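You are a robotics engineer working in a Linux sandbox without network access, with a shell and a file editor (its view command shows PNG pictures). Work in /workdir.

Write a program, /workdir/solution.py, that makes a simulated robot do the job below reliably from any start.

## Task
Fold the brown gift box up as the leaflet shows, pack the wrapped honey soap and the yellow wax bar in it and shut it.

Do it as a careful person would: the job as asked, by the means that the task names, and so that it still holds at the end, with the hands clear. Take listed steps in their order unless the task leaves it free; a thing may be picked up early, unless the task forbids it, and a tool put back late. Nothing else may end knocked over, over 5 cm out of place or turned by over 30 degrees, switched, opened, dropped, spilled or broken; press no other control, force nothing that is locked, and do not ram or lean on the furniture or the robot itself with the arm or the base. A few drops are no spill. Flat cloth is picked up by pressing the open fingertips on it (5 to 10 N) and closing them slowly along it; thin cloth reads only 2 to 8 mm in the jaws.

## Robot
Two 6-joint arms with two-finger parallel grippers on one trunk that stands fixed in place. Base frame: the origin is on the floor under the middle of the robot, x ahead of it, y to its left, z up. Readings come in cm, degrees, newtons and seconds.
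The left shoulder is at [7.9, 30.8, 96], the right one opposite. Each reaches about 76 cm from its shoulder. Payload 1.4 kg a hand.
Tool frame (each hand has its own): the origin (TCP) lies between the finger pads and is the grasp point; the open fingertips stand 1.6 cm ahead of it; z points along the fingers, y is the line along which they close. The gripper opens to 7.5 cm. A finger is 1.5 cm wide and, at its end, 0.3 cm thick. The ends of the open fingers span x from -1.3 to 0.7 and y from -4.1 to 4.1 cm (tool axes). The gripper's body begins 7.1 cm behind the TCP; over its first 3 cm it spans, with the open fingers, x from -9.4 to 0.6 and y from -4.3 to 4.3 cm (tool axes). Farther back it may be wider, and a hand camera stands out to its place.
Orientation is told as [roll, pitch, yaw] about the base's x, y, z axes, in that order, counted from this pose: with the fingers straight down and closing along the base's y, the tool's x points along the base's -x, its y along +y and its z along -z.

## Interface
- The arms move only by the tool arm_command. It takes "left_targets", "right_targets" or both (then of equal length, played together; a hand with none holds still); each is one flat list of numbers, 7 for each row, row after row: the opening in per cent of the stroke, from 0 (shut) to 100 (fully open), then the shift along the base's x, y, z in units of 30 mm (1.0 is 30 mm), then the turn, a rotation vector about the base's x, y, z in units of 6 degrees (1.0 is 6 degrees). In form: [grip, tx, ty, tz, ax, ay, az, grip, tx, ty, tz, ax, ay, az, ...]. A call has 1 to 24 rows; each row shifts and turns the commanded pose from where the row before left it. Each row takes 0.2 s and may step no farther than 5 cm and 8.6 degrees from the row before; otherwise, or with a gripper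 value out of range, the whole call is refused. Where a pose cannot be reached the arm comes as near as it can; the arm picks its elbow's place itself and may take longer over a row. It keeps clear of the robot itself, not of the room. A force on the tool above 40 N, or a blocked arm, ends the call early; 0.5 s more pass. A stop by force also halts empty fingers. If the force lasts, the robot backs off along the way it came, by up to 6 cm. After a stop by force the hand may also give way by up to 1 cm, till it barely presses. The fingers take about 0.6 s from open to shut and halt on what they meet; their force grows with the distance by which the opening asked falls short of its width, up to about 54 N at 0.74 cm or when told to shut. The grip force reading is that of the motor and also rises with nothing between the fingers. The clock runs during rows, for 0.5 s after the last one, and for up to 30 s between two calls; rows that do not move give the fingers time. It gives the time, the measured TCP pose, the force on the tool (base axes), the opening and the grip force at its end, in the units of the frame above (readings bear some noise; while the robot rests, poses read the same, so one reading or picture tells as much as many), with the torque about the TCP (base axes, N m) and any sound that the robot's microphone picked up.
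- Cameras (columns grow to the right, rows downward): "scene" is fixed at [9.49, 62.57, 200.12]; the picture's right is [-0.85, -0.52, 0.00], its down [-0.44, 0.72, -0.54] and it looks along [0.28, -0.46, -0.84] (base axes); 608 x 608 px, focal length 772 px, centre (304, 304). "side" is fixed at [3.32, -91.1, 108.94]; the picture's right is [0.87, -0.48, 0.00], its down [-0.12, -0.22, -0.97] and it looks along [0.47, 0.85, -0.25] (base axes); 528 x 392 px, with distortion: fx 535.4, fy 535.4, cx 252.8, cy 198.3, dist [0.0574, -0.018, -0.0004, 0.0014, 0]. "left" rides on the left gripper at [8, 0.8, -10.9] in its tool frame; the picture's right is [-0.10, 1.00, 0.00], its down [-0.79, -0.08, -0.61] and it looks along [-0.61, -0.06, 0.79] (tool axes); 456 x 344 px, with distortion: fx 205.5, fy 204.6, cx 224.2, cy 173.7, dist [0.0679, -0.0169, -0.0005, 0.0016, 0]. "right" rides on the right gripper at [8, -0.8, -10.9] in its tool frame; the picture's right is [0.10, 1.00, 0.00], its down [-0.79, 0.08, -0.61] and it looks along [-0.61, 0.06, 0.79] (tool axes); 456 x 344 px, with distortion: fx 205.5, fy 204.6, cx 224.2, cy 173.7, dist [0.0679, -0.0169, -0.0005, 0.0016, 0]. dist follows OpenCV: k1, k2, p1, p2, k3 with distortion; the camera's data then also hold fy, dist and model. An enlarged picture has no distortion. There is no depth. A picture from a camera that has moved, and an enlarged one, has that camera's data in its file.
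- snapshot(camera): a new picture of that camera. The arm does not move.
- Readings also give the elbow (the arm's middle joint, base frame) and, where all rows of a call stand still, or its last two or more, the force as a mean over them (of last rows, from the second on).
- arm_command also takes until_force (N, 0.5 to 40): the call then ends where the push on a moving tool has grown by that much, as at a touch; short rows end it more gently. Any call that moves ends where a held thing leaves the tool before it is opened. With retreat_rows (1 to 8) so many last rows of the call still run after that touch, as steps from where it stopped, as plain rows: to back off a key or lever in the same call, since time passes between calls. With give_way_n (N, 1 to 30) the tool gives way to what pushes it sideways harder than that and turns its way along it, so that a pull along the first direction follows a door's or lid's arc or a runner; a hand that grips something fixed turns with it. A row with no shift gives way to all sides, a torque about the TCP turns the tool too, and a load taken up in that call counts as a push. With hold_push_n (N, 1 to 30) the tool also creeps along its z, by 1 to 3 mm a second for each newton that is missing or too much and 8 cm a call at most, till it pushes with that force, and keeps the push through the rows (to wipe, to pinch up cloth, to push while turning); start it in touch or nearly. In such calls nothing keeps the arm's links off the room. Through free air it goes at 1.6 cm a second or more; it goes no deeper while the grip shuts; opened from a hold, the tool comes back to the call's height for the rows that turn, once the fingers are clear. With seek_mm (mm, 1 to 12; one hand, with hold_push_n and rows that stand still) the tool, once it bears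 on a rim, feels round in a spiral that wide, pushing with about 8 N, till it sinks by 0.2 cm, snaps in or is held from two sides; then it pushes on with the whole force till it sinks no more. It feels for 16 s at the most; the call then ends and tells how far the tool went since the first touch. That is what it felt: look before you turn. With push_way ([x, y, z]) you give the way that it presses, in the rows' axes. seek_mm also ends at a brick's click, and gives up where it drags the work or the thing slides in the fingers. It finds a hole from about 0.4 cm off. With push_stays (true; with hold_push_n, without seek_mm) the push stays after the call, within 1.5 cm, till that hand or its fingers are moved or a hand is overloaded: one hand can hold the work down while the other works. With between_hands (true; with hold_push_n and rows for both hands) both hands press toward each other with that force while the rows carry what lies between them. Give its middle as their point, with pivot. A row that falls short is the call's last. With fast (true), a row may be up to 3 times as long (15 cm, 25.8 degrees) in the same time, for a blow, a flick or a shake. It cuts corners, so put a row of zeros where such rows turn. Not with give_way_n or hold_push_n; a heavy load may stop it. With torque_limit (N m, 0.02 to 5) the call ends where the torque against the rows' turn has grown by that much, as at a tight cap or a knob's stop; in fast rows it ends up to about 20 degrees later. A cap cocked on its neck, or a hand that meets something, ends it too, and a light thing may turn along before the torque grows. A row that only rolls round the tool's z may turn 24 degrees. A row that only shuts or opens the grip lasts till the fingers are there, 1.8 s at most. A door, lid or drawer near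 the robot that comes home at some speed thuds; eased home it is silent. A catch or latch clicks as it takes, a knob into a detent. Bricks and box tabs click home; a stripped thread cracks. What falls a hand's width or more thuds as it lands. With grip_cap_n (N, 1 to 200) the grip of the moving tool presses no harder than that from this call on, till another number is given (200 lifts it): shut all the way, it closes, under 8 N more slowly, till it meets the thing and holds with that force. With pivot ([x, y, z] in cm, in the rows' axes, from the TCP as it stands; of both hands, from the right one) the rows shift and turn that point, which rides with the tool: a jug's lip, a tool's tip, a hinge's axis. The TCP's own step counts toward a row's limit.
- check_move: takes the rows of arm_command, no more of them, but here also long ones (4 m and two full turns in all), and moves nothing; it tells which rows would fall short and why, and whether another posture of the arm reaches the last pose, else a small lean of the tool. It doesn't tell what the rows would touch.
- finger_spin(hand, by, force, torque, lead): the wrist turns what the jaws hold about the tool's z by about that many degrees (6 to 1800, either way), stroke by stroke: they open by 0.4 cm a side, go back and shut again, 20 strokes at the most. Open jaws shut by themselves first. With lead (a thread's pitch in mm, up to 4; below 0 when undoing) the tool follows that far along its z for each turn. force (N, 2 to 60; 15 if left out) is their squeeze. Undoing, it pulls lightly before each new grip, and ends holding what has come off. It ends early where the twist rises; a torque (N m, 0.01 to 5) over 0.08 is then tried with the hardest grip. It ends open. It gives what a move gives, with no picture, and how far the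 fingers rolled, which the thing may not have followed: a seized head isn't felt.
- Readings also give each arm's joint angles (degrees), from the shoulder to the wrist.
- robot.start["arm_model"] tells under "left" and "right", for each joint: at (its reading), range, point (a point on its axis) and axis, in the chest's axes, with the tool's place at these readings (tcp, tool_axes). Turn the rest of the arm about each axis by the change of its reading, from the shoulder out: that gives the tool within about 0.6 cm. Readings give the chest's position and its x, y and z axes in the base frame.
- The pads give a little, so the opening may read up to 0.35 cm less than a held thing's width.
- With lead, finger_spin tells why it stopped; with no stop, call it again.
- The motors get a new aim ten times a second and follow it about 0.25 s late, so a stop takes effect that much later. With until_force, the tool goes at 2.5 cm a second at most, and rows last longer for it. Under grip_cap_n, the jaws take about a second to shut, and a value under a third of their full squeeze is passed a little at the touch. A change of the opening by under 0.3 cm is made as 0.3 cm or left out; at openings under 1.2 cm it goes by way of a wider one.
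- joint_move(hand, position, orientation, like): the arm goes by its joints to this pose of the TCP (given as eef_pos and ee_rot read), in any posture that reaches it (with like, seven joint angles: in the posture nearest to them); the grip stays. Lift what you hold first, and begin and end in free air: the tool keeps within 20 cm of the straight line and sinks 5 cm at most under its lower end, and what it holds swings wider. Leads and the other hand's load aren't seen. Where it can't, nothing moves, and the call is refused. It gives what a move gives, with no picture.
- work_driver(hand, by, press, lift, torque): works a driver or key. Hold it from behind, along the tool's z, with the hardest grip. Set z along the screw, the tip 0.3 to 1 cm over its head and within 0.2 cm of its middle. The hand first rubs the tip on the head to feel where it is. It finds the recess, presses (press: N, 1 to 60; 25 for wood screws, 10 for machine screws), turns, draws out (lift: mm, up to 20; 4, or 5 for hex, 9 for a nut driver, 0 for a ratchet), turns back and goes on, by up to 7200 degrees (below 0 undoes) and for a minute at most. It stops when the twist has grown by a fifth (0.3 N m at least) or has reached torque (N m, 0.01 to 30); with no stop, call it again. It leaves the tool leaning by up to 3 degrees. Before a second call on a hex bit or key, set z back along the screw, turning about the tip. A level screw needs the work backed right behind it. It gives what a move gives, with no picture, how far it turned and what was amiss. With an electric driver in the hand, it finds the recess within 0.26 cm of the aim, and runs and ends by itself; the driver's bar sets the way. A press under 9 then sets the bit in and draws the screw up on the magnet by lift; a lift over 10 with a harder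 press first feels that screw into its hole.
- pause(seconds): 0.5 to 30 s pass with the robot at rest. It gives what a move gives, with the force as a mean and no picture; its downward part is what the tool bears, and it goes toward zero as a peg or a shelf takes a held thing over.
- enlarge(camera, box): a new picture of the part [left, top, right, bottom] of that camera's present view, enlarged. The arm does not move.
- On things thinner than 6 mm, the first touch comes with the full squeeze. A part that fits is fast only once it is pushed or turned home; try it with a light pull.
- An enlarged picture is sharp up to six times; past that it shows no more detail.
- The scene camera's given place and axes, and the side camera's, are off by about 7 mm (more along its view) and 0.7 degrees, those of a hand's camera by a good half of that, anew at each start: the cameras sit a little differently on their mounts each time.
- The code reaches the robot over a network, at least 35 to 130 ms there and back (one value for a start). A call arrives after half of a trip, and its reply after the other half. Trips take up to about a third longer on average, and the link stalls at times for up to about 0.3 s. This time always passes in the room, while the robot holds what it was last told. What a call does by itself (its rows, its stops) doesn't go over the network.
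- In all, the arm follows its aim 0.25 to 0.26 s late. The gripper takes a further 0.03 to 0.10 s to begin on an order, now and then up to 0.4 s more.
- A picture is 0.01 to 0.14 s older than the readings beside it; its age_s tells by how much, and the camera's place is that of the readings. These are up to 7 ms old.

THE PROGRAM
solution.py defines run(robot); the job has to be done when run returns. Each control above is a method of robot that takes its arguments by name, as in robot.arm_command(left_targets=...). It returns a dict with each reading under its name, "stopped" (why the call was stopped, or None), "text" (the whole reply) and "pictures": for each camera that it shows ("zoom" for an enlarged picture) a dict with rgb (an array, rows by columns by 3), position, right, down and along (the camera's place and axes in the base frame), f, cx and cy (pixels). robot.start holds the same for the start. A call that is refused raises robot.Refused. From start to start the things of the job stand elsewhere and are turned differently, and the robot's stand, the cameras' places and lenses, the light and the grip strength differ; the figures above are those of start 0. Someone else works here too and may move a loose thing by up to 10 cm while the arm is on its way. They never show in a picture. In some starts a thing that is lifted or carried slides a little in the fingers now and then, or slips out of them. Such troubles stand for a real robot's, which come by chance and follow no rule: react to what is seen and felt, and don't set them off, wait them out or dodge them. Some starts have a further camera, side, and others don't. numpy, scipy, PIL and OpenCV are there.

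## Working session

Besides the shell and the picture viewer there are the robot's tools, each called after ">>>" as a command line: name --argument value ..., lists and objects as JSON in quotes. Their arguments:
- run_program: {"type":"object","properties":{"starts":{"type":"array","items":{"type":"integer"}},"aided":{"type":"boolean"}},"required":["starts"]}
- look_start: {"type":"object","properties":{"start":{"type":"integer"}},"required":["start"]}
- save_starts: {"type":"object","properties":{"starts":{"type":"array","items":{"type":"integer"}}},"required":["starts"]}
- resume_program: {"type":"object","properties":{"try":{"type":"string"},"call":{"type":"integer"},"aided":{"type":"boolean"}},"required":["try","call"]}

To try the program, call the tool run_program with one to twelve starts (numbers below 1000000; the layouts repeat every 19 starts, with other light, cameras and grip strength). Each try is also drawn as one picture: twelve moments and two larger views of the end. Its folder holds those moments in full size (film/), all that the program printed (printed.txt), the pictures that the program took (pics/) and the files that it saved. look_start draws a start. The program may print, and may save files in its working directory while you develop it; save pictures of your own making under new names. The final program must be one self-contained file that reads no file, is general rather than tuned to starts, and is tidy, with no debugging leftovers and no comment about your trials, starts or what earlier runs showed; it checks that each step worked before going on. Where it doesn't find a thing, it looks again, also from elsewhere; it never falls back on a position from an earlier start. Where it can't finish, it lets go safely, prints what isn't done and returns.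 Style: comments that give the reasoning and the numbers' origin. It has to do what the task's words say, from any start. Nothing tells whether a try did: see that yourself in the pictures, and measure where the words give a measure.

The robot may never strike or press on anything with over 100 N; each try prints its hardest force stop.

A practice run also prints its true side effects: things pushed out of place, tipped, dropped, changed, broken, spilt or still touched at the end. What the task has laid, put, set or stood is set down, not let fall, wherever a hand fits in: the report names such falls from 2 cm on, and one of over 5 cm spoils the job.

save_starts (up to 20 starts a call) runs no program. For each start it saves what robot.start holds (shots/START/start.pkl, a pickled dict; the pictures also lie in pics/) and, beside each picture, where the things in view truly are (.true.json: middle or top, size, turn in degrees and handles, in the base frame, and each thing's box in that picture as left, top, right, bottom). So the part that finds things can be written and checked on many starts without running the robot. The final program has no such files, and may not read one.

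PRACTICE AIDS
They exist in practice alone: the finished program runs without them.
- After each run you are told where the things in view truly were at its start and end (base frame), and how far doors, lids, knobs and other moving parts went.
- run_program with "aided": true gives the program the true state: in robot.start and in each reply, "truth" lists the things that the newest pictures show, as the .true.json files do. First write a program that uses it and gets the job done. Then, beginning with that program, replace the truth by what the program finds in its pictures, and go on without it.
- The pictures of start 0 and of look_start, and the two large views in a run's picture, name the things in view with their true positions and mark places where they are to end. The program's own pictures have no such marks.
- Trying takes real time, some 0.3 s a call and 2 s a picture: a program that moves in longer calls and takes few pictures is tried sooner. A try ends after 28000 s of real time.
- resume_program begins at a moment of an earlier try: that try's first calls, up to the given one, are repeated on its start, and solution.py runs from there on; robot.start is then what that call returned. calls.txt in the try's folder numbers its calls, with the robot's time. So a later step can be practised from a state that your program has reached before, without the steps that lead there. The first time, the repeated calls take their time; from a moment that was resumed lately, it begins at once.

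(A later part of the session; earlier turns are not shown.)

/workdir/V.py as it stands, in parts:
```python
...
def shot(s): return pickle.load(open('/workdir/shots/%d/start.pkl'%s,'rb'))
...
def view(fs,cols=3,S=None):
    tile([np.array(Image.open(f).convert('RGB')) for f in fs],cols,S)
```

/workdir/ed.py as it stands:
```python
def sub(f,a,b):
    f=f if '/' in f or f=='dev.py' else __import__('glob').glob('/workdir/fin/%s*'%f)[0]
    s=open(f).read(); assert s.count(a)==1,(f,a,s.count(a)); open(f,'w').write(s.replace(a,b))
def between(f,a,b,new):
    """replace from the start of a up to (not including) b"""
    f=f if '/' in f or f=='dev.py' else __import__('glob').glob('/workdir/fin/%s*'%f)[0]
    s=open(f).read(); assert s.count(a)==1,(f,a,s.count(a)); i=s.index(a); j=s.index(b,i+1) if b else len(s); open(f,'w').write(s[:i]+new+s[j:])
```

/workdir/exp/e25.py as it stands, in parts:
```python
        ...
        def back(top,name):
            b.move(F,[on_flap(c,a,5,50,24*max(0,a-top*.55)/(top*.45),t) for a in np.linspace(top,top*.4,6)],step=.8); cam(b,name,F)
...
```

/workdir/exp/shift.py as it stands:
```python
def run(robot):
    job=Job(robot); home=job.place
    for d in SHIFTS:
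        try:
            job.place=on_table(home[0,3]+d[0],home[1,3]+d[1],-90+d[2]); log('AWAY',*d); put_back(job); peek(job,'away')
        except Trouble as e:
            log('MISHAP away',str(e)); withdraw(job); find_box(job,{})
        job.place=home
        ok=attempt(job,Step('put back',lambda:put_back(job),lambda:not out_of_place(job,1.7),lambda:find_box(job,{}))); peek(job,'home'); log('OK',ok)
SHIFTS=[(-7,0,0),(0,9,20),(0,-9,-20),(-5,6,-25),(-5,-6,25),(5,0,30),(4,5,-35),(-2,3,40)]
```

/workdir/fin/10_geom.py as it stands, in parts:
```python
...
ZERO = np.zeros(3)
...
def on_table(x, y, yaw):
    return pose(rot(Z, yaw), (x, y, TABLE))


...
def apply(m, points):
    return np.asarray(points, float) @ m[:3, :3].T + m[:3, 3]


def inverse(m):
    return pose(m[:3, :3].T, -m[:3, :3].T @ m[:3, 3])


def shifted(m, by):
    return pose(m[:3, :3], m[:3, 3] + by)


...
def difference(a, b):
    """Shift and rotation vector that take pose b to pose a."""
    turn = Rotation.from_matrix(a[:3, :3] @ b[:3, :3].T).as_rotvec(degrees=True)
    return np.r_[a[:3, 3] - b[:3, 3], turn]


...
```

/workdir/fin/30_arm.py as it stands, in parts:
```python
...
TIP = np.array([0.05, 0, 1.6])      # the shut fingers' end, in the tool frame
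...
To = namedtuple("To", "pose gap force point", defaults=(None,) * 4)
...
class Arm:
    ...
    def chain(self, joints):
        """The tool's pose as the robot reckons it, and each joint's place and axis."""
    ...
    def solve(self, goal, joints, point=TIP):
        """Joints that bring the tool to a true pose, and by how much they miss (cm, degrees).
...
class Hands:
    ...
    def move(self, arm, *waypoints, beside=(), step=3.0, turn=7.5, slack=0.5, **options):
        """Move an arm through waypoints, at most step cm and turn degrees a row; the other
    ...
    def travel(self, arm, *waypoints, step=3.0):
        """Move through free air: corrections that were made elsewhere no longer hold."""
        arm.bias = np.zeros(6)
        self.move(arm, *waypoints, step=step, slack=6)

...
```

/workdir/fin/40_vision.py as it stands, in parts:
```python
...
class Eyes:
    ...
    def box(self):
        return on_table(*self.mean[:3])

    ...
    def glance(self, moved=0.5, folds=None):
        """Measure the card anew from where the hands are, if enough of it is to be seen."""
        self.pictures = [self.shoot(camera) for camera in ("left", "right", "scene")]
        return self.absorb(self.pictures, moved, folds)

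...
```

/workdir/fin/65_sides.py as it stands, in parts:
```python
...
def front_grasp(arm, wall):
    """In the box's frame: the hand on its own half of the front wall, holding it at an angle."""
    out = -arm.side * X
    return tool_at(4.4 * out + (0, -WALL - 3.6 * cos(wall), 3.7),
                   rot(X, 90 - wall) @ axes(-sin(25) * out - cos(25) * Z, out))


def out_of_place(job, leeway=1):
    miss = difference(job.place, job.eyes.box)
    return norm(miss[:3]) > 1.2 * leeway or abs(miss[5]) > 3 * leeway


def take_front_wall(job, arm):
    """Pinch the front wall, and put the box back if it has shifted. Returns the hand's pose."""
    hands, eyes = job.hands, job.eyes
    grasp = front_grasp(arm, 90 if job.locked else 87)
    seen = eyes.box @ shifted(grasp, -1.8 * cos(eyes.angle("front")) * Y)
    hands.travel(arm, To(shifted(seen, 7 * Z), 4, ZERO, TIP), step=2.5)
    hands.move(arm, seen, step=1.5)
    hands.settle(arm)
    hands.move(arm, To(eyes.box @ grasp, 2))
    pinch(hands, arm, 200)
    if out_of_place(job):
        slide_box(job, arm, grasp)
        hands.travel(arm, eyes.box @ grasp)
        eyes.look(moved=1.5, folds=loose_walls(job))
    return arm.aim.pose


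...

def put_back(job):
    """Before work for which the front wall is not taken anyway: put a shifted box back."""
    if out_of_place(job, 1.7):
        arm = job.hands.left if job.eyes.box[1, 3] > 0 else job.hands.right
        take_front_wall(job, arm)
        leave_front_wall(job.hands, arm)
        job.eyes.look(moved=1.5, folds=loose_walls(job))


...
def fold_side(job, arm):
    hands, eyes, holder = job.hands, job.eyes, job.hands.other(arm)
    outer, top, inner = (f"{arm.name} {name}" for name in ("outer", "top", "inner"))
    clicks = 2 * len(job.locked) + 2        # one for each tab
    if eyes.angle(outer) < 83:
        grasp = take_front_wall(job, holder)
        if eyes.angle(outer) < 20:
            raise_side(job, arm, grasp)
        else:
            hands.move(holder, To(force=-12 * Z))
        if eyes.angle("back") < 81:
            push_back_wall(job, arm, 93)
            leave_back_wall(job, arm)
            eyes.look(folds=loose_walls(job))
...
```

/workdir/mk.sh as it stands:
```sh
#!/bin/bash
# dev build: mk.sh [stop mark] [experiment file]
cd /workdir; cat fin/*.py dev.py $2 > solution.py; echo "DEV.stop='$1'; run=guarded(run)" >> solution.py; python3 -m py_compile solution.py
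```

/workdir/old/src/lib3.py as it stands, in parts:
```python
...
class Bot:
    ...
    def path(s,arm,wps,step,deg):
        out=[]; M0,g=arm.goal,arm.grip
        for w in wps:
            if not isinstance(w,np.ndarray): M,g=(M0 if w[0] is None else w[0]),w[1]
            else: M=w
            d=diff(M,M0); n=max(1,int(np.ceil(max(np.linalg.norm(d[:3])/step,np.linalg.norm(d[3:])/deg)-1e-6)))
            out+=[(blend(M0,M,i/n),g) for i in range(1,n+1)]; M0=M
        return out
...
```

```bash
cd /workdir && cat fin/70_pack.py fin/75_lid.py fin/50_survey.py dev.py; cat runs/093*/log.txt | cut -c1-170 | tail -80
```

```text
# ======================================================================================
# Packing. The bars lie side by side, front to back, clear of the wings and the tuck.
# ======================================================================================

def packed(job, bar):
    """The wings come down as far in as u = 7.1, the tuck as far as v = -4.7."""
    if bar not in job.laid_in:
        return False
    u, v = footprint(bar, job.laid_in[bar]).T
    return np.abs(u).max() < 6.9 and v.min() > -4.7 and v.max() < WALL + 1


def slot_for(job, bar):
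    """The u at which to lay a bar: on the side where it comes from, unless that is taken.
    It leaves 2 cm between the bars, for a finger."""
    taken = [place[0, 3] for other, place in job.laid_in.items() if other is not bar]
    return -np.sign(taken[0] if taken else nearer_arm(job.hands, bar).side) * (5.35 - bar.size[1] / 2)


def note_if_inside(job, bar):
    if in_box(job, bar):
        job.laid_in[bar] = inverse(job.eyes.box) @ bar.pose


def follow_box(job):
    for bar, place in job.laid_in.items():
        bar.pose = job.eyes.box @ place


def check_contents(job, arm):
    """See where the bars that were laid in lie now."""
    pictures = peer_into_box(job, arm)
    follow_box(job)
    for bar in list(job.laid_in):
        del job.laid_in[bar]
        if not bar.find(pictures, job.eyes.shape, within=12):
            look_for(job, bar)
        note_if_inside(job, bar)


def pack(job):
    """Lay the next bar in, or lay one again that lies badly."""
    hands, eyes = job.hands, job.eyes
    put_back(job)
    follow_box(job)
    bar = next(bar for bar in job.bars if not packed(job, bar))
    job.laid_in.pop(bar, None)
    slot, side, inside = slot_for(job, bar), nearer_arm(hands, bar).side, in_box(job, bar)
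    if not inside and (np.abs(footprint(bar, inverse(eyes.box) @ bar.pose)) - (SIDE, WALL)).max(axis=1).min() < 5:
        return draw_aside(job, bar)     # there is no room for a finger between it and the box

    def way(grasp):
        """Low over the table till near the box, over its side wall, and down its middle."""
        return [eyes.box @ pose(rot(Z, 90 if grasp[1, 1] > 0 else -90), (u, v, w + bar.size[2] / 2))
                for u, v, w in ((-side * 21, -1.5, 1), (-side * 19, -1.5, 8.3), (slot, -1.5, 8.3), (slot, 0, 7.8),
                                (slot, 0, 1.2), (slot, 0.35, 0.8), (slot, 0.35, CARD))]

    def onward(grasp):
        return [shifted(bar.pose, Z)] + way(grasp)[4 * inside:]

    held = pick_up(job, bar, PACKING_LEANS, onward, bar.size[1] + 1.4 if inside else OPEN)
    if not held and inside:
        raise Trouble(f"the {bar.name} lies so that the hand cannot take it again")
    if not held:
        return set_aside(job, bar)
    arm, grasp = held
    carry(job, arm, bar, grasp, onward(grasp)[:2], 2)
    if not inside:
        eyes.glance()       # someone may have moved the box meanwhile
        carry(job, arm, bar, grasp, way(grasp)[1:4], 2)
    carry(job, arm, bar, grasp, way(grasp)[4:6], 1)
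    carry(job, arm, bar, grasp, way(grasp)[6:], 0.3)
    arm.trail = []
    hands.grip(arm, bar.size[1] + 1)
    note_if_inside(job, bar)
    hands.travel(arm, *[place @ grasp for place in way(grasp)[4:0:-1]], step=1.5)
    check_contents(job, arm)
    eyes.look()


# ======================================================================================
# The lid. Its wings must stand a little past square to find their way into the box.
# ======================================================================================

LID_LENGTH = TUCK - LID
LID_FOLDS = {"lid": (-10, 92), "tuck": (0, 116)}


def lid_frame(job, angle=None):
    """On the lid's crease: x along u, y up the lid, z out of its inner face."""
    shape = job.eyes.shape.copy()
    if angle is not None:
        shape[3 + INDEX["lid"]] = angle
    return panel_frames(shape)[INDEX["lid"]] @ pose(position=(0, LID, CARD / 2))


def tuck_frame(job, lid, tuck):
    """The same on the tuck's crease, for these angles of lid and tuck."""
    return lid_frame(job, lid) @ pose(rot(X, tuck), LID_LENGTH * Y)


def from_side(out, lean, up=Z):
    """The hand leans outward from up, with its fins pointing inward."""
    return axes(-sin(lean) * out - cos(lean) * up, out)


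def fold_wing(job, arm):
    """Sweep a wing round with one finger till it lies nearly flat on the lid."""
    hands, eyes, holder = job.hands, job.eyes, job.hands.other(arm)
    wing, grasp = arm.name + " wing", take_front_wall(job, holder)
    # The push on the wing is high up and would lift the front, so the holder leans on that.
    hands.move(holder, To(force=-14 * Z), about(apply(grasp, TIP), eyes.box[:3, 0], -4) @ grasp)
    eyes.glance()
    crease, lid = side_crease(job, arm), lid_frame(job)

    def at(angle, force=0):
        frame = lid @ pose(rot(Y, arm.side * angle), (-arm.side * WING, 4.7, 0))
        swing = np.interp(angle, (0, 60, 130), (0, 10, 30))
        rotation = from_side(cos(swing) * crease.e - sin(swing) * crease.t, 72)
        return To(tool_at(apply(frame, (-arm.side * 3.9, 0, -0.4)), rotation), 0, force * frame[:3, 2], TIP)

    first = eyes.angle(wing) - 25
    start = at(first).pose
    hands.travel(arm, To(shifted(start, 8 * crease.e + 4 * Z), 0, ZERO, TIP), shifted(start, 4 * crease.e),
                 start, step=2)
    hands.settle(arm)
    hands.push_along(arm, [at(angle, 3.5 if angle < 50 else 3) for angle in (*range(5, 146, 20), 168)
                           if angle > first], each=1, step=0.8, gain=0.5)
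    hands.wait(20)
    arm.bias = np.zeros(6)
    hands.move(arm, at(150, 2.5), at(130, 1.6), at(110, 0.8), at(90), at(65), step=0.8)
    hands.move(arm, shifted(arm.aim.pose, 6 * crease.e + 3 * Z))
    park(hands, arm)
    hands.move(holder, grasp)
    leave_front_wall(hands, holder)
    eyes.expect_angles({wing: 100})
    eyes.look(folds={wing: (0, 130)})


def fold_tuck(job, arm):
    """Pinch the tuck and turn it about its crease. It is folded only so far that it will still
    spring against the front wall, which is what keeps the lid shut."""
    hands, eyes, holder = job.hands, job.eyes, job.hands.other(arm)
    take_front_wall(job, holder)
    hands.move(holder, To(force=-14 * Z))
    eyes.glance()
    out, lid, tuck = side_crease(job, arm).e, eyes.angle("lid"), eyes.angle("tuck")

    def at(lid, tuck):
        frame = tuck_frame(job, lid, tuck)
        return tool_at(apply(frame, (-arm.side * 4.8, 4.3, 0)), from_side(out, 42, frame[:3, 1]))

    def drawn_back(by, aside=0):
        return shifted(grasp, aside * out - by * grasp[:3, 2])

    grasp = at(lid, tuck)
    hands.travel(arm, To(drawn_back(7, 3), 4, ZERO, TIP), drawn_back(4), grasp, step=2)
    hands.settle(arm)
    pinch(hands, arm, 30)
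    # The lid is held back a little, so that its own crease doesn't bend instead.
    hands.move(arm, *[at(*angles) for angles in np.linspace((lid, tuck), (-6, 88), 10)], step=1, turn=5)
    hands.wait(10)
    hands.move(arm, at(-4, 79), at(-2, 66), at(0, 55), step=1, turn=5)
    hands.grip(arm, 3)
    grasp = arm.aim.pose
    hands.travel(arm, drawn_back(5), drawn_back(5, 6), step=1.5)
    park(hands, arm)
    leave_front_wall(hands, holder)
    eyes.expect_angles({"tuck": 48})
    eyes.look(folds=LID_FOLDS)


def shut_lid(job, arm):
    """The open hand holds the lid's bend between its fingertips: the near one keeps the tuck
    turned in while the far one brings the lid down. The other hand backs the box."""
    hands, eyes, holder = job.hands, job.eyes, job.hands.other(arm)
    if eyes.angle("lid") > 66:
        return press_lid(job, arm)
    put_back(job)
    out, crease = side_crease(job, arm).e, side_crease(job, holder)
    far_side = np.sign(from_side(out, 22)[:3, 1] @ crease.t) * Y

    def behind(clear):
        return crease.pose(1 - SIDE, 5.2, 55, WALL + 0.95 + clear, swing=-5)

    def turned(lean):
        return rot(eyes.box[:3, 0], lean) @ from_side(out, 22)

    def astride(lid, tuck, radius, lean, on_tuck=0, on_lid=0, wide=0, clear=0):
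        """A fingertip's corner stands out by 0.25 cm toward a level face."""
        base, flap = lid_frame(job, lid), tuck_frame(job, lid, tuck)
        near = apply(flap, (0, radius, -CARD / 2 - 0.25 * abs(flap[2, 2]) - clear))
        depth = (near - base[:3, 3]) @ base[:3, 2] + CARD / 2 + 0.25 * abs(base[2, 2])
        gap = min(OPEN, depth / max(-turned(lean) @ far_side @ base[:3, 2], 0.01) + wide)
        pad = TIP - gap / 2 * far_side
        return To(tool_at(near, turned(lean), pad), gap, on_tuck * flap[:3, 2] + on_lid * base[:3, 2], pad)

    def pressing(lid, along, lean, gap, force):
        base, pad = lid_frame(job, lid), TIP + gap / 2 * far_side
        return To(tool_at(apply(base, (0, along, -0.39)), turned(lean), pad), gap, force * base[:3, 2], pad)

    way_in = [shifted(behind(2), 14 * crease.e + 8 * Z), shifted(behind(2), 8 * crease.e + 2 * Z), behind(2)]
    hands.travel(holder, To(way_in[0], 0, ZERO, TIP), *way_in[1:], step=2)
    hands.move(holder, behind(-0.2), step=0.6)
    hands.settle(holder)
    start = astride(eyes.angle("lid"), eyes.angle("tuck"), 4.8, 5, wide=9, clear=1)
    hands.travel(arm, To(shifted(start.pose, 4 * Z + 10 * out), OPEN, ZERO, start.point),
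                 shifted(start.pose, 3 * Z), start, step=2)
    hands.settle(arm)
    # Pushing the tuck bends the lid's crease by up to 10 degrees as well.
    lid = min(eyes.angle("lid"), 38)
    hands.push_along(arm, [astride(lid + 5, 60, 4.8, 5, 1.3, wide=9), astride(lid + 8, 72, 4.8, 5, 2.5, wide=9),
                           astride(lid + 9, 85, 4.7, 5, 3.5, wide=9), astride(lid + 9, 98, 4.5, 3, 4, wide=3),
                           astride(lid + 10, 110, 4.2, 0, 4.3, wide=0.5)], each=1, gain=0.5)
    hands.move(holder, To(force=-1.5 * crease.t))
    # The tuck's edge passes the front wall's top at a lid angle of 58 degrees. At 114 degrees
    # the tuck rests on the wings, and then it clears that wall by 0.8 cm.
    hands.push_along(arm, [astride(*row) for row in (
        (22, 114, 4.2, 2, 3.5, 1.5), (35, 115, 4.2, 8, 3.5, 2), (46, 116, 4.2, 14, 3.5, 2.5),
        (55, 116, 4.1, 18, 3.5, 3), (62, 114, 3.9, 20, 3.5, 3), (67, 113, 3.7, 20, 3, 3.5))
        if row[0] > lid + 5], each=1, gain=0.5)
    peek(job, "lid67")  #DEV
    # The near finger lets go, and rises clear of the front wall before it opens wide.
    gap = arm.aim.gap
    along = apply(inverse(lid_frame(job, 67)) @ arm.aim.pose, TIP + gap / 2 * far_side)[1]
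    arm.bias = np.zeros(6)
    hands.move(arm, pressing(67, along, 20, gap + 0.5, 4.5))
    hands.move(holder, To(force=ZERO))
    hands.move(arm, pressing(69, along, 2, gap + 0.8, 5), pressing(71, along, 2, OPEN, 5), step=0.6, turn=4)
    peek(job, "opened")  #DEV
    hands.push_along(arm, [pressing(angle, along + 0.5, 2, OPEN, force)
                           for angle, force in ((78, 5), (85, 5), (91, 8))], each=1, gain=0.5)
    hands.wait(25)
    let_go(hands, arm)
    hands.move(arm, shifted(arm.aim.pose, 7 * Z), step=0.6)
    park(hands, arm)
    hands.travel(holder, *way_in[::-1], step=2)
    park(hands, holder)
    eyes.expect_angles({"lid": 90, "tuck": 90})
    eyes.look(moved=2, folds=LID_FOLDS)


def press_lid(job, arm):
    """Press a lid home whose tuck is inside, with one fingertip near its front edge."""
    hands, eyes = job.hands, job.eyes

    def at(lid, clear=0):
        return tool_at(apply(lid_frame(job, lid), (0, 8.5, -0.3)) + clear * Z, leaning(arm, 10))

    hands.travel(arm, To(at(70, 6), 0, ZERO, TIP), at(eyes.angle("lid"), 1))
    hands.move(arm, at(90), To(force=-9 * Z), step=0.4)
    hands.wait(30)
    let_go(hands, arm)
    hands.move(arm, at(90, 7), step=0.8)
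    park(hands, arm)
    eyes.expect_angles({"lid": 90, "tuck": 90})
    eyes.look(moved=1, folds=LID_FOLDS)


# ======================================================================================
# The survey: measure the arms' errors on the flat blank and map the table.
# ======================================================================================

# Poses of the left hand, mirrored for the right: the fingertips' x, y and height, the lean
# toward its own side, the lean back toward the robot, and the fins' turn from straight ahead
# toward the middle. They differ enough in every joint to tell the errors apart.
ASIDE = (34, 36, 19, 25, 0, 25)
SURVEY = ((34, 14, 17, 10, 10, 45), (36, 5, 14, 20, 0, 0), (33, 3, 12, 5, -5, -40),
          (42, 0, 13, 12, 30, 0), (41, 10, 12, 50, 5, -10), (38, 18, 11, 64, 0, 5),
          (34, 16, 13, 35, 0, 60), (32, 10, 14, 15, 10, 95), (44, 18, 15, 25, 30, 30),
          (33, 36, 17, 0, 0, 70), (45, 32, 19, 5, 25, 0))
# From these the hand sees its own side of the table and stays clear of a box that stands up.
SIDE_VIEWS = ((27, 34, 19, 0, -15, 0), (42, 36, 19, 0, 15, 0), (36, 24, 19, 15, 0, 10),
              (30, 28, 19, 0, 0, 90))


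def leaning(arm, side=0, back=0, turn=0):
    return rot(X, -arm.side * side) @ rot(Y, -back) @ rot(Z, -arm.side * turn) @ DOWN


def hand_pose(arm, x, y, height, *lean):
    return tool_at(np.array([x, arm.side * y, TABLE + height]), leaning(arm, *lean))


def park(hands, *arms):
    """Out of the scene camera's way, with the hand's camera on the middle of the table."""
    for arm in arms:
        hands.travel(arm, To(hand_pose(arm, *ASIDE), OPEN, ZERO, TIP))
        if arm.stopped:
            log("recount", arm.name, hands.lag(arm))  #DEV
            if norm(hands.lag(arm)) > 0.3:
                arm.recount(hands.reading)
            arm.stopped = False


def survey(hands, eyes, moved):
    """Find the flat blank, calibrate on it, and return the pictures that were taken."""
    pictures = []
    park(hands, *hands.arms)
    for arm in hands.arms:
        pictures.append(eyes.shoot("scene", np.array([45, 0, TABLE]), 60))
        own = []
        for place in SURVEY:
            hands.travel(arm, hand_pose(arm, *place))
            own.append(eyes.shoot(arm.name))
        used = 0
        for picture in pictures[-1:] + own:
            if eyes.absorb([picture], moved):
                moved, used = 0.01, used + 1
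        if used < 6:
            raise Trouble("the flat blank was not found")
        eyes.measure_fingertips(arm, own)
        pictures += own
        park(hands, arm)
    pictures.append(eyes.shoot("scene"))
    eyes.absorb(pictures[-1:], moved)
    eyes.relocate(pictures)
    return pictures


import pickle, time, traceback, types, sys
def log(*a):
    s=' '.join(' '.join('%.1f'%k for k in x) if isinstance(x,np.ndarray) else '%.2f'%x if isinstance(x,float) else str(x) for x in a)
    with open('log.txt','a') as f: f.write(s+'\n')
DEV=types.SimpleNamespace(n=0,k=0,eyes=None,truth=np.zeros(20),bars={},t0=time.process_time())
TN={'front wall':'front','back wall':'back','lid':'lid','tuck flap':'tuck'}
for s_ in ('left ','right '): TN.update({s_+a:s_+b for a,b in (('front ear','front ear'),('back ear','back ear'),('outer wall','outer'),('wall top','top'),('inner wall','inner'),('lid wing','wing'))})
SHORT={n:(n if ' ' not in n else n[0].upper()+''.join(w[:2] for w in n.split()[1:])) for n in PANELS}
def truth_shape(tr,shape):
    seen=set()
    for t in tr or []:
        if t['name']=='brown gift box': shape[:3]=*t['centre'][:2],t['yaw']; shape[3]=t['tilt']; seen.add('box')
        elif t['name'][15:] in TN and 'now' in t: shape[3+INDEX[TN[t['name'][15:]]]]=t['now']; seen.add(TN[t['name'][15:]])
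        elif t['name'][0] in 'wy': DEV.bars[t['name']]=np.array([*t['centre'],t['yaw'],t['tilt']])
    return seen
def dev_call(h,control,r):
    DEV.n+=1
    if control in('arm_command','pause'):
        extra=[l for l in r['text'].split('\n') if not l.startswith(('t:','left_','right_','chest','left joints','right joints','stops so far','truth'))]
        if extra: log('  >>',DEV.n,' | '.join(extra)[:200])
def dev_lag(h,a):
    B=DEV.eyes.box; l=B[:3,:3].T@h.lag(a)
    if norm(l)>.7: log('  lag',DEV.n,a.name[0],apply(inverse(B),apply(a.aim.pose,a.aim.point)),'|',l)
def draw(p,shape,label=''):
    im=p.rgb.copy(); im[p.clear==0]=im[p.clear==0]//4*3+np.array([0,0,40],np.uint8); o=p.outline(panel_frames(shape)); m=np.abs(p.crossings(o,.35))<.35
    for q,f,k in zip(p.pixels(o.point),o.free,m): cv2.circle(im,(int(round(q[0])),int(round(q[1]))),1,(0,255,0) if k and f else (0,255,255) if k else (255,0,0) if f else (255,0,255),-1)
    cv2.putText(im,label,(3,16),0,.55,(255,255,0),2); return im
def keep(name,im): cv2.imwrite('%s.jpg'%name,im[...,::-1],[cv2.IMWRITE_JPEG_QUALITY,85])
def row_of(ims): return np.hstack([cv2.resize(i,(int(i.shape[1]*347/i.shape[0]),347),interpolation=cv2.INTER_AREA) for i in ims])
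def dev_fit(eyes,pictures,mean,cov,found,folds):
    DEV.eyes=eyes; DEV.k+=1; seen=set()
    for p in pictures: seen|=truth_shape(p.truth,DEV.truth)
    t=DEV.truth; s='fit%d c%d %s q%.2f/%d box %.1f %.1f %.0f'%(DEV.k,DEV.n,''.join(p.camera[0] for p in pictures),found.mean() if len(found) else 0,len(found),mean[0],mean[1],wrap(mean[2]))
    if 'box' in seen: s+=' (err %.1f %.1f %.0f%s)'%(mean[0]-t[0],mean[1]-t[1],wrap(mean[2]-t[2]),' tilt %d'%t[3] if t[3] else '')
    for n,i in INDEX.items():
        if n in folds or abs(mean[3+i]-eyes.mean[3+i])>5 or (n in seen and abs(mean[3+i]-t[3+i])>5): s+=' %s=%.0f'%(SHORT[n],mean[3+i])+('[%.0f]'%t[3+i] if n in seen else '')
    if len(pictures)==1 and not folds and 'box' in seen and len(found) and found.mean()>.8 and norm(mean[:2]-eyes.mean[:2])<.5 and np.max(eyes.sway)==0: return
    log(s); keep('fit%03d'%DEV.k,row_of([draw(p,mean[:20],'%d %s'%(DEV.k,p.camera)) for p in pictures]))
def peek(job,name):
    ps=[job.eyes.shoot(c) for c in ('left','right','scene')]; seen=set()
    for p in ps: seen|=truth_shape(p.truth,DEV.truth)
    keep('peek%04d_%s'%(DEV.n,name),row_of([p.rgb for p in ps])); t=DEV.truth
    log('PEEK',name,DEV.n,t[:4],' '.join('%s=%.0f'%(SHORT[n],t[3+i]) for n,i in INDEX.items() if n in seen and abs(t[3+i])>2))
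NOPIC=None
class _P(pickle.Pickler):
    def persistent_id(s,o):
        if isinstance(o,Picture): return 'class NOPIC'
        if type(o).__name__=='Robot' or getattr(o,'is_robot',0) is True: return 'robot'
        if isinstance(o,(type,types.FunctionType)) and globals().get(o.__name__) is o: return 'class '+o.__name__
def mark(job,name):
    with open('state_%s.pkl'%name,'wb') as f: _P(f).dump((job,DEV.n,DEV.k,DEV.truth))
    r=job.hands.reading; np.savetxt('state_%s.key'%name,[r['t'],*r['left_joint angles'],*r['right_joint angles']])
    log('MARK',name,'call',DEV.n,'t',job.hands.reading['t'],'cpu %.0f'%(time.process_time()-DEV.t0))
def restore(robot,path):
    class U(pickle.Unpickler):
        def persistent_load(s,i): return robot if i=='robot' else globals()[i[6:]]
    job,DEV.n,DEV.k,DEV.truth=U(open('/workdir/runs/'+path,'rb')).load(); DEV.eyes=job.eyes; return job
def guarded(f):
    def run(robot):
        try: f(robot)
        except Exception: log(traceback.format_exc()[-900:])
        log('END calls',DEV.n,'cpu %.0f'%(time.process_time()-DEV.t0))
    return run
def dev_bar(bar,pictures,M,q):
    for p in pictures: truth_shape(p.truth,DEV.truth)
    t=DEV.bars.get('wrapped honey soap' if bar.name=='soap' else 'yellow wax bar'); DEV.k+=1
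    s='bar%d c%d %s %s q%.2f at %.1f %.1f %.1f %.0f'%(DEV.k,DEV.n,bar.name[:4],''.join(p.camera[0] for p in pictures),q,M[0,3],M[1,3],M[2,3]-TABLE,yaw_of(M))
    if t is not None: s+=' (err %.1f %.1f %.1f %.0f%s)'%(*(M[:3,3]-t[:3]),wrap(yaw_of(M)-t[3],180),' tilt %d'%t[4] if t[4] else '')
    log(s); ims=[]
    for p in pictures:
        Q=p.pixels(apply(M,np.r_[block(np.linspace(-1,1,9),(-1,1),(-1,1)),block((-1,1),np.linspace(-1,1,7),(-1,1))]*bar.size/2)); c=Q.mean(0); r=max(np.abs(Q-c).max()*1.6,10); k=100/r
        im=cv2.warpAffine(p.rgb,np.array([[k,0,100-k*c[0]],[0,k,100-k*c[1]]]),(200,200))
        for x in (Q-c)*k+100: cv2.circle(im,(int(x[0]),int(x[1])),1,(0,0,255),-1)
        ims.append(im)
    keep('bar%03d'%DEV.k,np.hstack(ims))
MARKS='A back front B earsR ears right tray packed wingR wings tuck shut'.split()
DEV.step=-1; DEV.skip=-1; DEV.stop=None
def resumed(job,robot,plain=Job.__init__):
    import glob
    if robot.start['t']<1: plain(job,robot); DEV.eyes=job.eyes; return
    p=np.array(robot.start['left_joint angles']+robot.start['right_joint angles'])
    for f in sorted(glob.glob('/workdir/runs/*/state_*.key'))[::-1]:
        k=np.loadtxt(f)
        if abs(k[0]-robot.start['t'])<5 and np.abs(k[1:]-p).max()<.5:
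            old=restore(robot,f[14:-4]+'.pkl'); DEV.skip=MARKS.index(f.split('_')[-1][:-4])
            vars(job).update({**vars(old),'laid_in':dict(getattr(old,'laid_in',{}) or {})})
            for a in old.hands.arms: vars(a).setdefault('trail',[]); vars(a).setdefault('stopped',False)
            return
Job.__init__=resumed
def skip_step():
    DEV.step+=1; return DEV.step<=DEV.skip
def end_step(job):
    if MARKS[DEV.step]=='shut': job.hands.wait(10); peek(job,'end')
    mark(job,MARKS[DEV.step]); return MARKS[DEV.step]==DEV.stop
def dev_mishap(job,e):
    log('MISHAP',DEV.n,str(e) if isinstance(e,Trouble) else traceback.format_exc()[-700:]); peek(job,'mishap')
def dev_find(bar,pictures,shape,within):
    for p in pictures: truth_shape(p.truth,DEV.truth)
    t=DEV.bars.get('wrapped honey soap' if bar.name=='soap' else 'yellow wax bar')
    ps=[dict(camera=p.camera,n=p.n,eye=p.eye,f=p.f,cx=p.centre[0],cy=p.centre[1],cloth=DEV.eyes.cloth[p.camera],clear=cv2.imencode('.png',p.clear)[1]) for p in pictures]
    DEV.k+=1; pickle.dump(dict(name=bar.name,pose=bar.pose,within=within,shape=shape.copy(),t=t,pics=ps,table=vars(bar.table),n=DEV.n),open('find%03d.pkl'%DEV.k,'wb'))
def adopt(robot,path):
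    job=restore(robot,path); job.hands.reading=robot.start; return job
def angles_now(job,name,names):
    ps=[job.eyes.shoot(c) for c in ('left','right','scene')]
    for p in ps: truth_shape(p.truth,DEV.truth)
    keep('peek%04d_%s'%(DEV.n,name),row_of([p.rgb for p in ps])); log('PEEK',name,DEV.n,DEV.truth[:4],[round(DEV.truth[3+INDEX[n]]) for n in names],'clicks',job.hands.clicks)
AWAY 0 -9 -20
fit127 c683 lrs q0.97/391 box 37.9 -9.1 -110 (err -0.6 0.4 1) lid=5[-0]
fit128 c690 lrs q0.96/624 box 37.8 -9.1 -110 (err -0.7 0.4 1)
PEEK away 693 38.5 -9.5 -111.0 0.0 front=90 back=89 tuck=41 Rfrea=90 Rbaea=90 Rou=90 Rto=83 Rin=96 Lto=81
STEP put back 0
MISHAP 698 the fingers missed the card
PEEK mishap 701 42.5 -2.0 -115.0 0.0 front=90 back=91 tuck=42 Rfrea=90 Rbaea=90 Rou=90 Rto=83 Rin=96 Lfrea=90 Lin=98
fit129 c711 lrs q0.33/600 box 38.5 -7.8 -115 (err -4.0 -5.8 -0)
fit130 c711 lrs q0.95/589 box 41.7 -1.5 -115 (err -0.8 0.5 0)
STEP put back 1
MISHAP 718 the fingers missed the card
PEEK mishap 721 46.1 5.1 -116.0 0.0 front=90 back=91 tuck=42 Rfrea=90 Rbaea=90 Rou=90 Rto=83 Rin=96 Lfrea=90 Lin=98
fit131 c731 lrs q0.32/604 box 42.6 0.6 -116 (err -3.5 -4.5 -0) lid=6[1]
fit132 c731 lrs q0.96/548 box 45.3 5.8 -116 (err -0.8 0.7 0)
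STEP put back 2
  >> 740 the left forearm leant on something, up to 5 N
fit133 c746 lrs q0.95/394 box 38.2 0.1 -89 (err -0.7 0.5 1)
fit134 c753 lrs q0.97/684 box 38.2 0.1 -89 (err -0.7 0.5 1)
PEEK home 756 38.9 -0.4 -90.0 0.0 Rfrea=90 Rbaea=90 Rou=90 Rto=83 Rin=96 Lfrea=90 Lbaea=90 Lou=90 Lto=82 Lin=98
OK True
AWAY -5 6 -25
fit135 c769 lrs q0.95/373 box 33.4 5.9 -115 (err -0.7 0.4 0 tilt 2)
fit136 c776 lrs q0.97/668 box 33.3 6.0 -115 (err -0.8 0.5 -0)
PEEK away 779 34.1 5.5 -115.0 0.0 front=89 tuck=42 Rbaea=90 Rto=83 Lfrea=90 Lbaea=90 Lou=90 Lto=82 Lin=98
STEP put back 0
fit137 c792 lrs q0.95/390 box 37.8 0.1 -89 (err -0.7 0.3 1 tilt 1)
fit138 c799 lrs q0.97/689 box 37.8 0.2 -90 (err -0.8 0.4 0)
PEEK home 802 38.6 -0.2 -90.0 0.0 Rfrea=90 Rbaea=90 Rou=90 Rto=83 Rin=96 Lfrea=90 Lbaea=90 Lou=90 Lto=82 Lin=98
OK True
AWAY -5 -6 25
fit139 c815 lrs q0.97/317 box 33.0 -5.9 -65 (err -0.7 0.4 0)
fit140 c822 lrs q0.97/554 box 33.0 -5.9 -65 (err -0.7 0.4 0)
PEEK away 825 33.7 -6.3 -65.0 0.0 front=90 back=90 tuck=42 Rfrea=90 Rbaea=90 Rou=90 Rto=83 Rin=96 Lbaea=90
STEP put back 0
fit141 c838 lrs q0.96/405 box 37.6 -0.3 -90 (err -0.8 0.5 1 tilt 2)
fit142 c845 lrs q0.96/683 box 37.7 -0.3 -90 (err -0.7 0.4 1)
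PEEK home 848 38.4 -0.7 -91.0 0.0 Rfrea=90 Rbaea=90 Rou=90 Rto=83 Rin=96 Lfrea=90 Lbaea=90 Lou=90 Lto=82 Lin=98
OK True
AWAY 5 0 30
fit143 c860 lrs q0.95/323 box 43.2 0.0 -60 (err -0.7 0.5 1 tilt 2) lid=4[-2]
fit144 c867 lrs q0.97/543 box 43.2 0.1 -60 (err -0.7 0.6 1) tuck=37[42]
PEEK away 870 43.9 -0.5 -61.0 0.0 tuck=42 Rfrea=90 Rou=90 Rto=83 Rin=96 Lfrea=90 Lbaea=90 Lou=90 Lto=82 Lin=98
STEP put back 0
MISHAP 875 the fingers missed the card
PEEK mishap 878 46.3 -6.7 -57.0 0.0 front=89 back=90 tuck=42 Rfrea=90 Rin=96 Lfrea=90 Lbaea=90 Lou=90 Lto=82 Lin=97
fit145 c888 lrs q0.96/498 box 45.7 -6.2 -57 (err -0.6 0.5 0) lid=8[1] tuck=35[42]
STEP put back 1
  >> 897 the right forearm leant on something, up to 9 N
fit146 c903 lrs q0.85/425 box 38.4 1.0 -90 (err -0.8 0.6 0 tilt 2) lid=9[2]
fit147 c910 lrs q0.97/682 box 38.5 1.0 -90 (err -0.7 0.5 0)
PEEK home 913 39.2 0.5 -90.0 0.0 Rfrea=90 Rbaea=90 Rou=90 Rto=83 Rin=96 Lfrea=90 Lbaea=90 Lou=90 Lto=82 Lin=97
OK True
AWAY 4 5 -35
fit148 c926 lrs q0.92/225 box 42.0 4.8 -125 (err -0.7 0.5 1 tilt 2)
fit149 c933 lrs q0.95/639 box 41.9 4.9 -125 (err -0.8 0.6 1)
PEEK away 936 42.7 4.3 -126.0 0.0 front=89 tuck=42 Rbaea=90 Rou=90 Rto=83 Lfrea=90 Lbaea=90 Lou=90 Lto=82 Lin=97
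STEP put back 0
  >> 943 the left forearm leant on something, up to 10 N
fit150 c949 lrs q0.90/436 box 37.9 -1.5 -91 (err -0.8 0.0 0 tilt 2)
fit151 c956 lrs q0.97/686 box 38.0 -1.1 -91 (err -0.7 0.5 0)
PEEK home 959 38.7 -1.6 -91.0 0.0 Rfrea=90 Rbaea=90 Rou=90 Rto=83 Rin=96 Lfrea=90 Lbaea=90 Lou=90 Lto=82 Lin=97
OK True
AWAY -2 3 40
fit152 c971 lrs q0.93/287 box 36.2 3.3 -50 (err -0.7 0.6 -0 tilt 2) lid=-0[0]
fit153 c978 lrs q0.97/452 box 36.2 3.2 -50 (err -0.7 0.5 -0)
PEEK away 981 36.9 2.7 -50.0 0.0 back=90 tuck=42 Rfrea=90 Rou=90 Rto=83 Lfrea=90 Lbaea=90 Lou=90 Lto=82 Lin=97
STEP put back 0
MISHAP 986 the fingers missed the card
PEEK mishap 989 38.6 -7.5 -31.0 0.0 front=89 back=91 tuck=60 Rto=83 Rin=96 Lfrea=90 Lbaea=90 Lou=90 Lto=82 Lin=97
fit154 c1000 lrs q0.93/516 box 37.9 -7.2 -30 (err -0.7 0.4 1)
STEP put back 1
  >> 1007 the right forearm leant on something, up to 8 N
  >> 1008 the right forearm leant on something, up to 6 N
  >> 1009 the right forearm leant on something, up to 11 N
  >> 1010 the right forearm leant on something, up to 4 N
fit155 c1016 lrs q0.84/395 box 37.7 1.0 -89 (err -0.9 0.5 -0 tilt 3)
fit156 c1023 lrs q0.97/668 box 37.8 1.0 -89 (err -0.8 0.5 0)
PEEK home 1026 38.6 0.5 -89.0 0.0 Rfrea=90 Rbaea=90 Rou=90 Rto=83 Rin=96 Lfrea=90 Lbaea=90 Lou=90 Lto=82 Lin=97
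OK True
END calls 1026 cpu 27
```

```bash
cd /workdir && cat C.py V.py; sed -n 1,80p fin/20_card.py; grep -n "def robot_parts" -A28 fin/40_vision.py; ls runs/093*/ | head -60 | tr '\n' ' '
```

```text
from V import *
import V
V.log=lambda *a:None; V.keep=lambda *a:None
def case(f):
    d=pickle.load(open(f,'rb')); run=os.path.dirname(f); ps=[]
    calls=[int(l.split()[0]) for l in open(run+'/calls.txt') if 'enlarge' in l]; files=sorted(glob.glob(run+'/pics/*_zoom.png'),key=lambda f:int(os.path.basename(f).split('_')[0]))
    at=dict(zip(calls[::-1],files[::-1]))
    for q in d['pics']:
        rgb=np.array(Image.open(at[q['n']]).convert('RGB'))
        p=Picture(q['camera'],dict(rgb=rgb,f=q['f'],cx=q['cx'],cy=q['cy']),lambda e,q=q:q['eye'],None); p.clear=cv2.imdecode(q['clear'],0); p.balance(q['cloth']); p.n=q['n']; ps.append(p)
    T=Table.__new__(Table); vars(T).update(d['table'])
    bar=[b for b in both_bars(T) if b.name==d['name']][0]; bar.pose=d['pose']
    return d,ps,bar
def crop(p,c,r=8,S=200,img=None):
    img=p.rgb if img is None else img
    Q=p.pixels(np.array(c)+block((-r,r),(-r,r),(0,))); m=p.pixels(np.array(c)); R=max(np.abs(Q-m).max()*.8,10); k=S/2/R
    return cv2.warpAffine(img,np.array([[k,0,S/2-k*m[0]],[0,k,S/2-k*m[1]]]),(S,S))
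def gray(v): return np.repeat(np.uint8(127+127*np.clip(v,-1,1))[...,None],3,2)
import glob,pickle,json,time,os
from PIL import Image
for f in sorted(glob.glob('/workdir/fin/*.py'))+['/workdir/dev.py']: exec(compile(open(f).read(),f,'exec'))
np.set_printoptions(precision=2,suppress=True,linewidth=170)
def rundir(run='last'): return sorted(glob.glob('/workdir/runs/*'))[-1] if run=='last' else sorted(glob.glob('/workdir/runs/%s*'%run))[-1]
def tile(T,cols,S=None):
    if S: T=[cv2.resize(t,(S,int(t.shape[0]*S/t.shape[1])),interpolation=cv2.INTER_AREA) for t in T]
    h=max(t.shape[0] for t in T); w=max(t.shape[1] for t in T); W=np.zeros((h*((len(T)+cols-1)//cols),w*cols,3),np.uint8)
    for i,t in enumerate(T): W[i//cols*h:i//cols*h+t.shape[0],i%cols*w:i%cols*w+t.shape[1]]=t
    Image.fromarray(W).save('/workdir/pics/sheet.png')
def shot(s): return pickle.load(open('/workdir/shots/%d/start.pkl'%s,'rb'))
def shot_truth(s):
    tr={}
    for f in glob.glob(f'/workdir/shots/{s}/pics/*.true.json'):
        for t in json.load(open(f))['things']: tr[t['name']]=t
    return tr
def load_pics(path):
    out=[]
    for d in pickle.load(open(path,'rb')):
        p=Picture(d['camera'],d,lambda e:d['eye'],None); p.clear=np.unpackbits(d['clear'])[:p.light.size].reshape(p.light.shape); p.balance(d['cloth']); out.append(p)
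    return out
def view(fs,cols=3,S=None):
    tile([np.array(Image.open(f).convert('RGB')) for f in fs],cols,S)
# ======================================================================================
# The card: a mailer blank of 17 stiff panels. Its frame lies on the table under the
# middle of the floor panel: u to the right, v toward the lid, w up. The outline and the
# creases are those of the flat blank, measured in pictures from straight above.
# ======================================================================================

CARD = 0.28                                  # thickness
SIDE, WALL, HEIGHT = 9.33, 5.4, 6.3          # half length, half width, height of the box
LID, TUCK, TUCK_END = 11.69, 22.16, 27.94    # v of the lid's and tuck's creases, and its end
WING = 8.17                                  # u of the wings' creases
CENTROID = np.array([0, 5.6, 0])             # of the flat blank

Panel = namedtuple("Panel", "parent point axis outline")


def blank_panels():
    """Each panel with its crease; a positive angle folds it toward the box's inside."""
    def panel(parent, point, axis, outline):
        return Panel(parent, np.array([*point, CARD / 2]), np.array([*axis, 0.0]),
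                     np.array(outline, float))

    def both_sides(half):
        return half + [(-u, v) for u, v in half[::-1]]

    panels = {
        # The floor's own "crease" is its back edge, about which the whole box can tip.
        "floor": panel(None, (0, WALL), (-1, 0), both_sides([(SIDE, -WALL), (SIDE, WALL)])),
        "front": panel("floor", (0, -WALL), (-1, 0), both_sides(
            [(0.01, -10.63), (0.55, -10.78), (0.98, -11.2), (1.09, -11.71), (9.05, -11.71),
             (9.05, -WALL)])),
        "back": panel("floor", (0, WALL), (1, 0), both_sides([(9.05, WALL), (9.05, 11.75)])),
        "lid": panel("back", (0, LID), (1, 0), both_sides([(8.3, LID), (8.3, 22.25)])),
        "tuck": panel("lid", (0, TUCK), (1, 0), both_sides(
            [(7.77, TUCK), (7.77, 25.78), (7.62, 26.55), (7.05, 27.35), (6.42, 27.76),
             (5.55, TUCK_END)])),
    }
    ear = [(9, 5.77), (13.65, 5.77), (14.02, 6.17), (14.02, 9.94), (11.48, 11.37), (9, 11.53)]
    right_hand_flaps = (
        ("front ear", "front", 9.0, [(u, -v) for u, v in ear]),
        ("back ear", "back", 9.0, ear),
        ("outer", "floor", SIDE, [(SIDE, -5.42), (9.95, -5.56), (15.72, -5.56), (15.72, 5.56),
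                                  (9.95, 5.56), (SIDE, 5.42)]),
        ("top", "outer", 15.63, [(15.63, -5.12), (16.31, -5.1), (16.31, 5.1), (15.63, 5.12)]),
        ("inner", "top", 16.31, [(16.31, -5.1), (22.48, -4.82), (22.48, -3.93), (22.78, -3.68),
                                 (22.78, -2), (22.48, -1.78), (22.48, 1.78), (22.78, 2),
                                 (22.78, 3.68), (22.48, 3.93), (22.48, 4.82), (16.31, 5.1)]),
        ("wing", "lid", WING, [(WING, 12.05), (9.12, 12.16), (9.98, 12.5), (10.92, 13.12),
                               (11.85, 14), (12.82, 15.2), (13.63, 16.46), (13.63, 19.66),
                               (WING, 21.66)]),
    )
    for side, sign in (("right ", 1), ("left ", -1)):
        for name, parent, u, outline in right_hand_flaps:
            panels[side + name] = panel(parent if parent in panels else side + parent,
                                        (sign * u, 0), (0, -sign), np.array(outline) * (sign, 1))
    return panels


PANELS = blank_panels()
INDEX = {name: i for i, name in enumerate(PANELS)}


def panel_frames(shape):
    """Where each panel is. A shape is x, y and yaw of the card, then each panel's angle."""
    frames = []
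    for panel, angle in zip(PANELS.values(), shape[3:]):
        parent = frames[INDEX[panel.parent]] if panel.parent else on_table(*shape[:3])
        frames.append(parent @ about(panel.point, panel.axis, angle))
    return np.array(frames)


def carried_by():
    """[i, j]: does panel i move when crease j folds?"""
    table = np.eye(len(PANELS), dtype=bool)
    for i, panel in enumerate(PANELS.values()):
        if panel.parent:
            table[i] |= table[INDEX[panel.parent]]
    return table


def rim_points(outlines, step):
208:    def robot_parts(self, camera):
209-        """Convex parts that cover the robot as far as it can stand in this camera's view."""
210-        cube = block(*[(-4, 4)] * 3)
211-        parts = [block((-15, 14), (-50, 50), (84, 91))] if camera == "scene" else []
212-        for arm in self.hands.arms:
213-            tool, hand = self.hands.where(arm), hand_parts(self.hands.gap(arm))
214-            if arm.name == camera:
215-                parts += [apply(tool, part) for part in hand[:3]]
216-                continue
217-            # From the shoulder to the hand, by way of the motor that sticks out at the wrist.
218-            _, points, directions = arm.chain(arm.read_joints(self.hands.reading))
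219-            bones = np.r_[points[1:5], [points[4] + s * directions[4] for s in (-4, 4, 0)],
220-                          [apply(tool, (-4.4, 0, -11))]]
221-            parts += [apply(tool, part) for part in hand]
222-            parts += [np.r_[a + cube, b + cube] for a, b in zip(bones, bones[1:])]
223-        return parts
224-
225-    def shoot(self, camera, middle=None, half=30):
226-        """Take a picture; the scene camera is zoomed to half cm around a middle. Enlarged
227-        pictures come without distortion, so the hands' cameras are 'enlarged' in full."""
228-        known = self.cameras[camera]
229-        size = np.array(known["rgb"].shape[1::-1])
230-        if camera == "scene":
231-            middle = apply(self.box, (0, 4, 4)) if middle is None else middle
232-            local = apply(inverse(camera_pose(known)), middle)
233-            centre = np.array([known["cx"], known["cy"]]) + known["f"] * local[:2] / local[2]
234-            radius = min(half * known["f"] / local[2], size.min() / 2)
235-            corner = np.clip(centre - radius, 0, size - 2 * radius)
236-            frame = np.r_[corner, corner + 2 * radius]
calls.txt film film.png fit115.jpg fit116.jpg fit117.jpg fit118.jpg fit119.jpg fit120.jpg fit121.jpg fit122.jpg fit123.jpg fit124.jpg fit125.jpg fit126.jpg fit127.jpg fit128.jpg fit129.jpg fit130.jpg fit131.jpg fit132.jpg fit133.jpg fit134.jpg fit135.jpg fit136.jpg fit137.jpg fit138.jpg fit139.jpg fit140.jpg fit141.jpg fit142.jpg fit143.jpg fit144.jpg fit145.jpg fit146.jpg fit147.jpg fit148.jpg fit149.jpg fit150.jpg fit151.jpg fit152.jpg fit153.jpg fit154.jpg fit155.jpg fit156.jpg log.txt peek0563_away.jpg peek0585_home.jpg peek0608_away.jpg peek0616_mishap.jpg peek0635_mishap.jpg peek0670_home.jpg peek0693_away.jpg peek0701_mishap.jpg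 peek0721_mishap.jpg peek0756_home.jpg peek0779_away.jpg peek0802_home.jpg peek0825_away.jpg peek0848_home.jpg 
```

```bash
cd /workdir && cat > e1.py <<'E'
from V import *
s=shot(0); 
for name,(x,y,yaw) in (('left',(38,0,-90)),('left',(45.3,5.8,-116)),('left',(42,5,-125)),('right',(45.7,-6.2,-57)),('right',(38,-7,-30)),('right',(38,-9,-110))):
    a=Arm(s,name); B=on_table(x,y,yaw); g=front_grasp(a,90)
    j,miss,turn=a.solve(B@g,np.array([-20*a.side,30,80,40,80,-20*a.side]))
    t,P,D=a.chain(j); print(name,x,y,yaw,'joints',j,round(miss,1),round(turn,1)); print('   in box frame: elbow',apply(inverse(B),P[2]),'j4',apply(inverse(B),P[3]),'j5',apply(inverse(B),P[4]),'j6',apply(inverse(B),P[5]), 'axis5',inverse(B)[:3,:3]@D[4])
print(a.limits)
E
python3 e1.py; python3 -c "
from V import *
view(['runs/093_start315/'+f for f in ('peek0693_away.jpg','peek0701_mishap.jpg')] if os.path.exists('runs/093_start315') else sorted(glob.glob('runs/093*/peek0693*')+glob.glob('runs/093*/peek0701*')),1)"
```

```text
left 38 0 -90 joints [ 39.49  25.3  119.27  18.27  70.88 -47.72] 0.0 0.0
   in box frame: elbow [-21.54 -21.75  45.87] j4 [-9.4  -7.02 29.38] j5 [-5.61 -2.42 23.47] j6 [-6.49 -5.3  19.13] axis5 [0.61 0.74 0.29]
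left 45.3 5.8 -116 joints [ 20.99  40.14  93.09  48.58  65.   -95.53] 0.0 0.0
   in box frame: elbow [ -6.17 -26.97  42.18] j4 [-8.08 -5.1  29.77] j5 [-8.42 -1.41 22.24] j6 [-6.58 -5.3  19.18] axis5 [-0.09  1.   -0.03]
left 42 5 -125 joints [  22.89   38.35   96.38   50.38   65.49 -103.32] 0.0 0.0
   in box frame: elbow [ -3.68 -25.85  42.7 ] j4 [-8.21 -4.7  29.72] j5 [-8.9  -1.5  21.99] j6 [-6.59 -5.32 19.15] axis5 [-0.21  0.97 -0.09]
right 45.7 -6.2 -57 joints [  19.62   43.75   86.68   55.25   65.63 -104.7 ] 0.0 0.0
   in box frame: elbow [  3.04 -26.56  41.08] j4 [ 8.25 -4.63 29.75] j5 [ 8.99 -1.51 22.  ] j6 [ 6.59 -5.31 19.19] axis5 [-0.23 -0.97  0.1 ]
right 38 -7 -30 joints [  24.47   38.3    96.11   56.61   74.55 -116.  ] 0.0 12.6
   in box frame: elbow [ -5.53 -20.98  42.72] j4 [ 7.07 -3.32 29.86] j5 [ 8.51 -1.32 21.85] j6 [ 5.11 -4.46 19.25] axis5 [-0.57 -0.8   0.19]
right 38 -9 -110 joints [ 32.3   14.81 135.64   8.7   74.96 -35.02] 0.0 0.0
   in box frame: elbow [ 23.77 -17.54  47.53] j4 [10.08 -6.96 29.17] j5 [ 5.07 -3.09 23.67] j6 [ 6.47 -5.32 19.07] axis5 [ 0.74 -0.57 -0.36]
[[-148.  173.]
 [ -88.  118.]
 [   2.  175.]
 [ -88.   88.]
 [   2.  178.]
 [-118.  118.]]
```

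```bash
cd /workdir && cat > p.py <<'E'
from ed import *
sub('65','''    hands.travel(arm, To(shifted(seen, 7 * Z), 4, ZERO, TIP), step=2.5)
''','''    if out_of_place(job, 3):        # a wing, 16 cm high, may then stand in the straight way
        hands.travel(arm, To(shifted(seen, 18 * Z), 4, ZERO, TIP))
    hands.travel(arm, To(shifted(seen, 7 * Z), 4, ZERO, TIP), step=2.5)
''')
sub('65','''def put_back(job):
    """Before work for which the front wall is not taken anyway: put a shifted box back."""
    if out_of_place(job, 1.7):
        arm = job.hands.left if job.eyes.box[1, 3] > 0 else job.hands.right
''','''def put_back(job, leeway=1.7):
    """Put a shifted box back. On a turned box, only the hand that then leans toward the robot
    keeps its wrist off the lid."""
    if out_of_place(job, leeway):
        miss = difference(job.eyes.box, job.place)
        arm = job.hands.left if miss[5] + 0.8 * miss[1] > 0 else job.hands.right
''')
sub('65','''    clicks = 2 * len(job.locked) + 2        # one for each tab
''','''    clicks = 2 * len(job.locked) + 2        # one for each tab
    put_back(job, 3)
''')
sub('75','''    wing, grasp = arm.name + " wing", take_front_wall(job, holder)
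''','''    put_back(job, 3)
    wing, grasp = arm.name + " wing", take_front_wall(job, holder)
''')
sub('75','''    take_front_wall(job, holder)
    hands.move(holder, To(force=-14 * Z))
    eyes.glance()
    out, lid''','''    put_back(job, 3)
    take_front_wall(job, holder)
    hands.move(holder, To(force=-14 * Z))
    eyes.glance()
    out, lid''')
E
python3 p.py && ./mk.sh "" exp/shift.py && grep MARK runs/092_start315/log.txt
```

```text
MARK A call 165 t 187.70 cpu 13
MARK back call 221 t 319.10 cpu 17
MARK front call 253 t 391.20 cpu 19
MARK B call 266 t 413.90 cpu 20
MARK earsR call 299 t 503.10 cpu 25
MARK ears call 332 t 592.70 cpu 29
MARK right call 399 t 685.40 cpu 36
MARK tray call 459 t 766.00 cpu 40
MARK packed call 540 t 863.40 cpu 44
MARK wingR call 573 t 923.90 cpu 46
MARK wings call 606 t 984.90 cpu 47
MARK tuck call 633 t 1036.50 cpu 50
MARK shut call 675 t 1125.10 cpu 52
```

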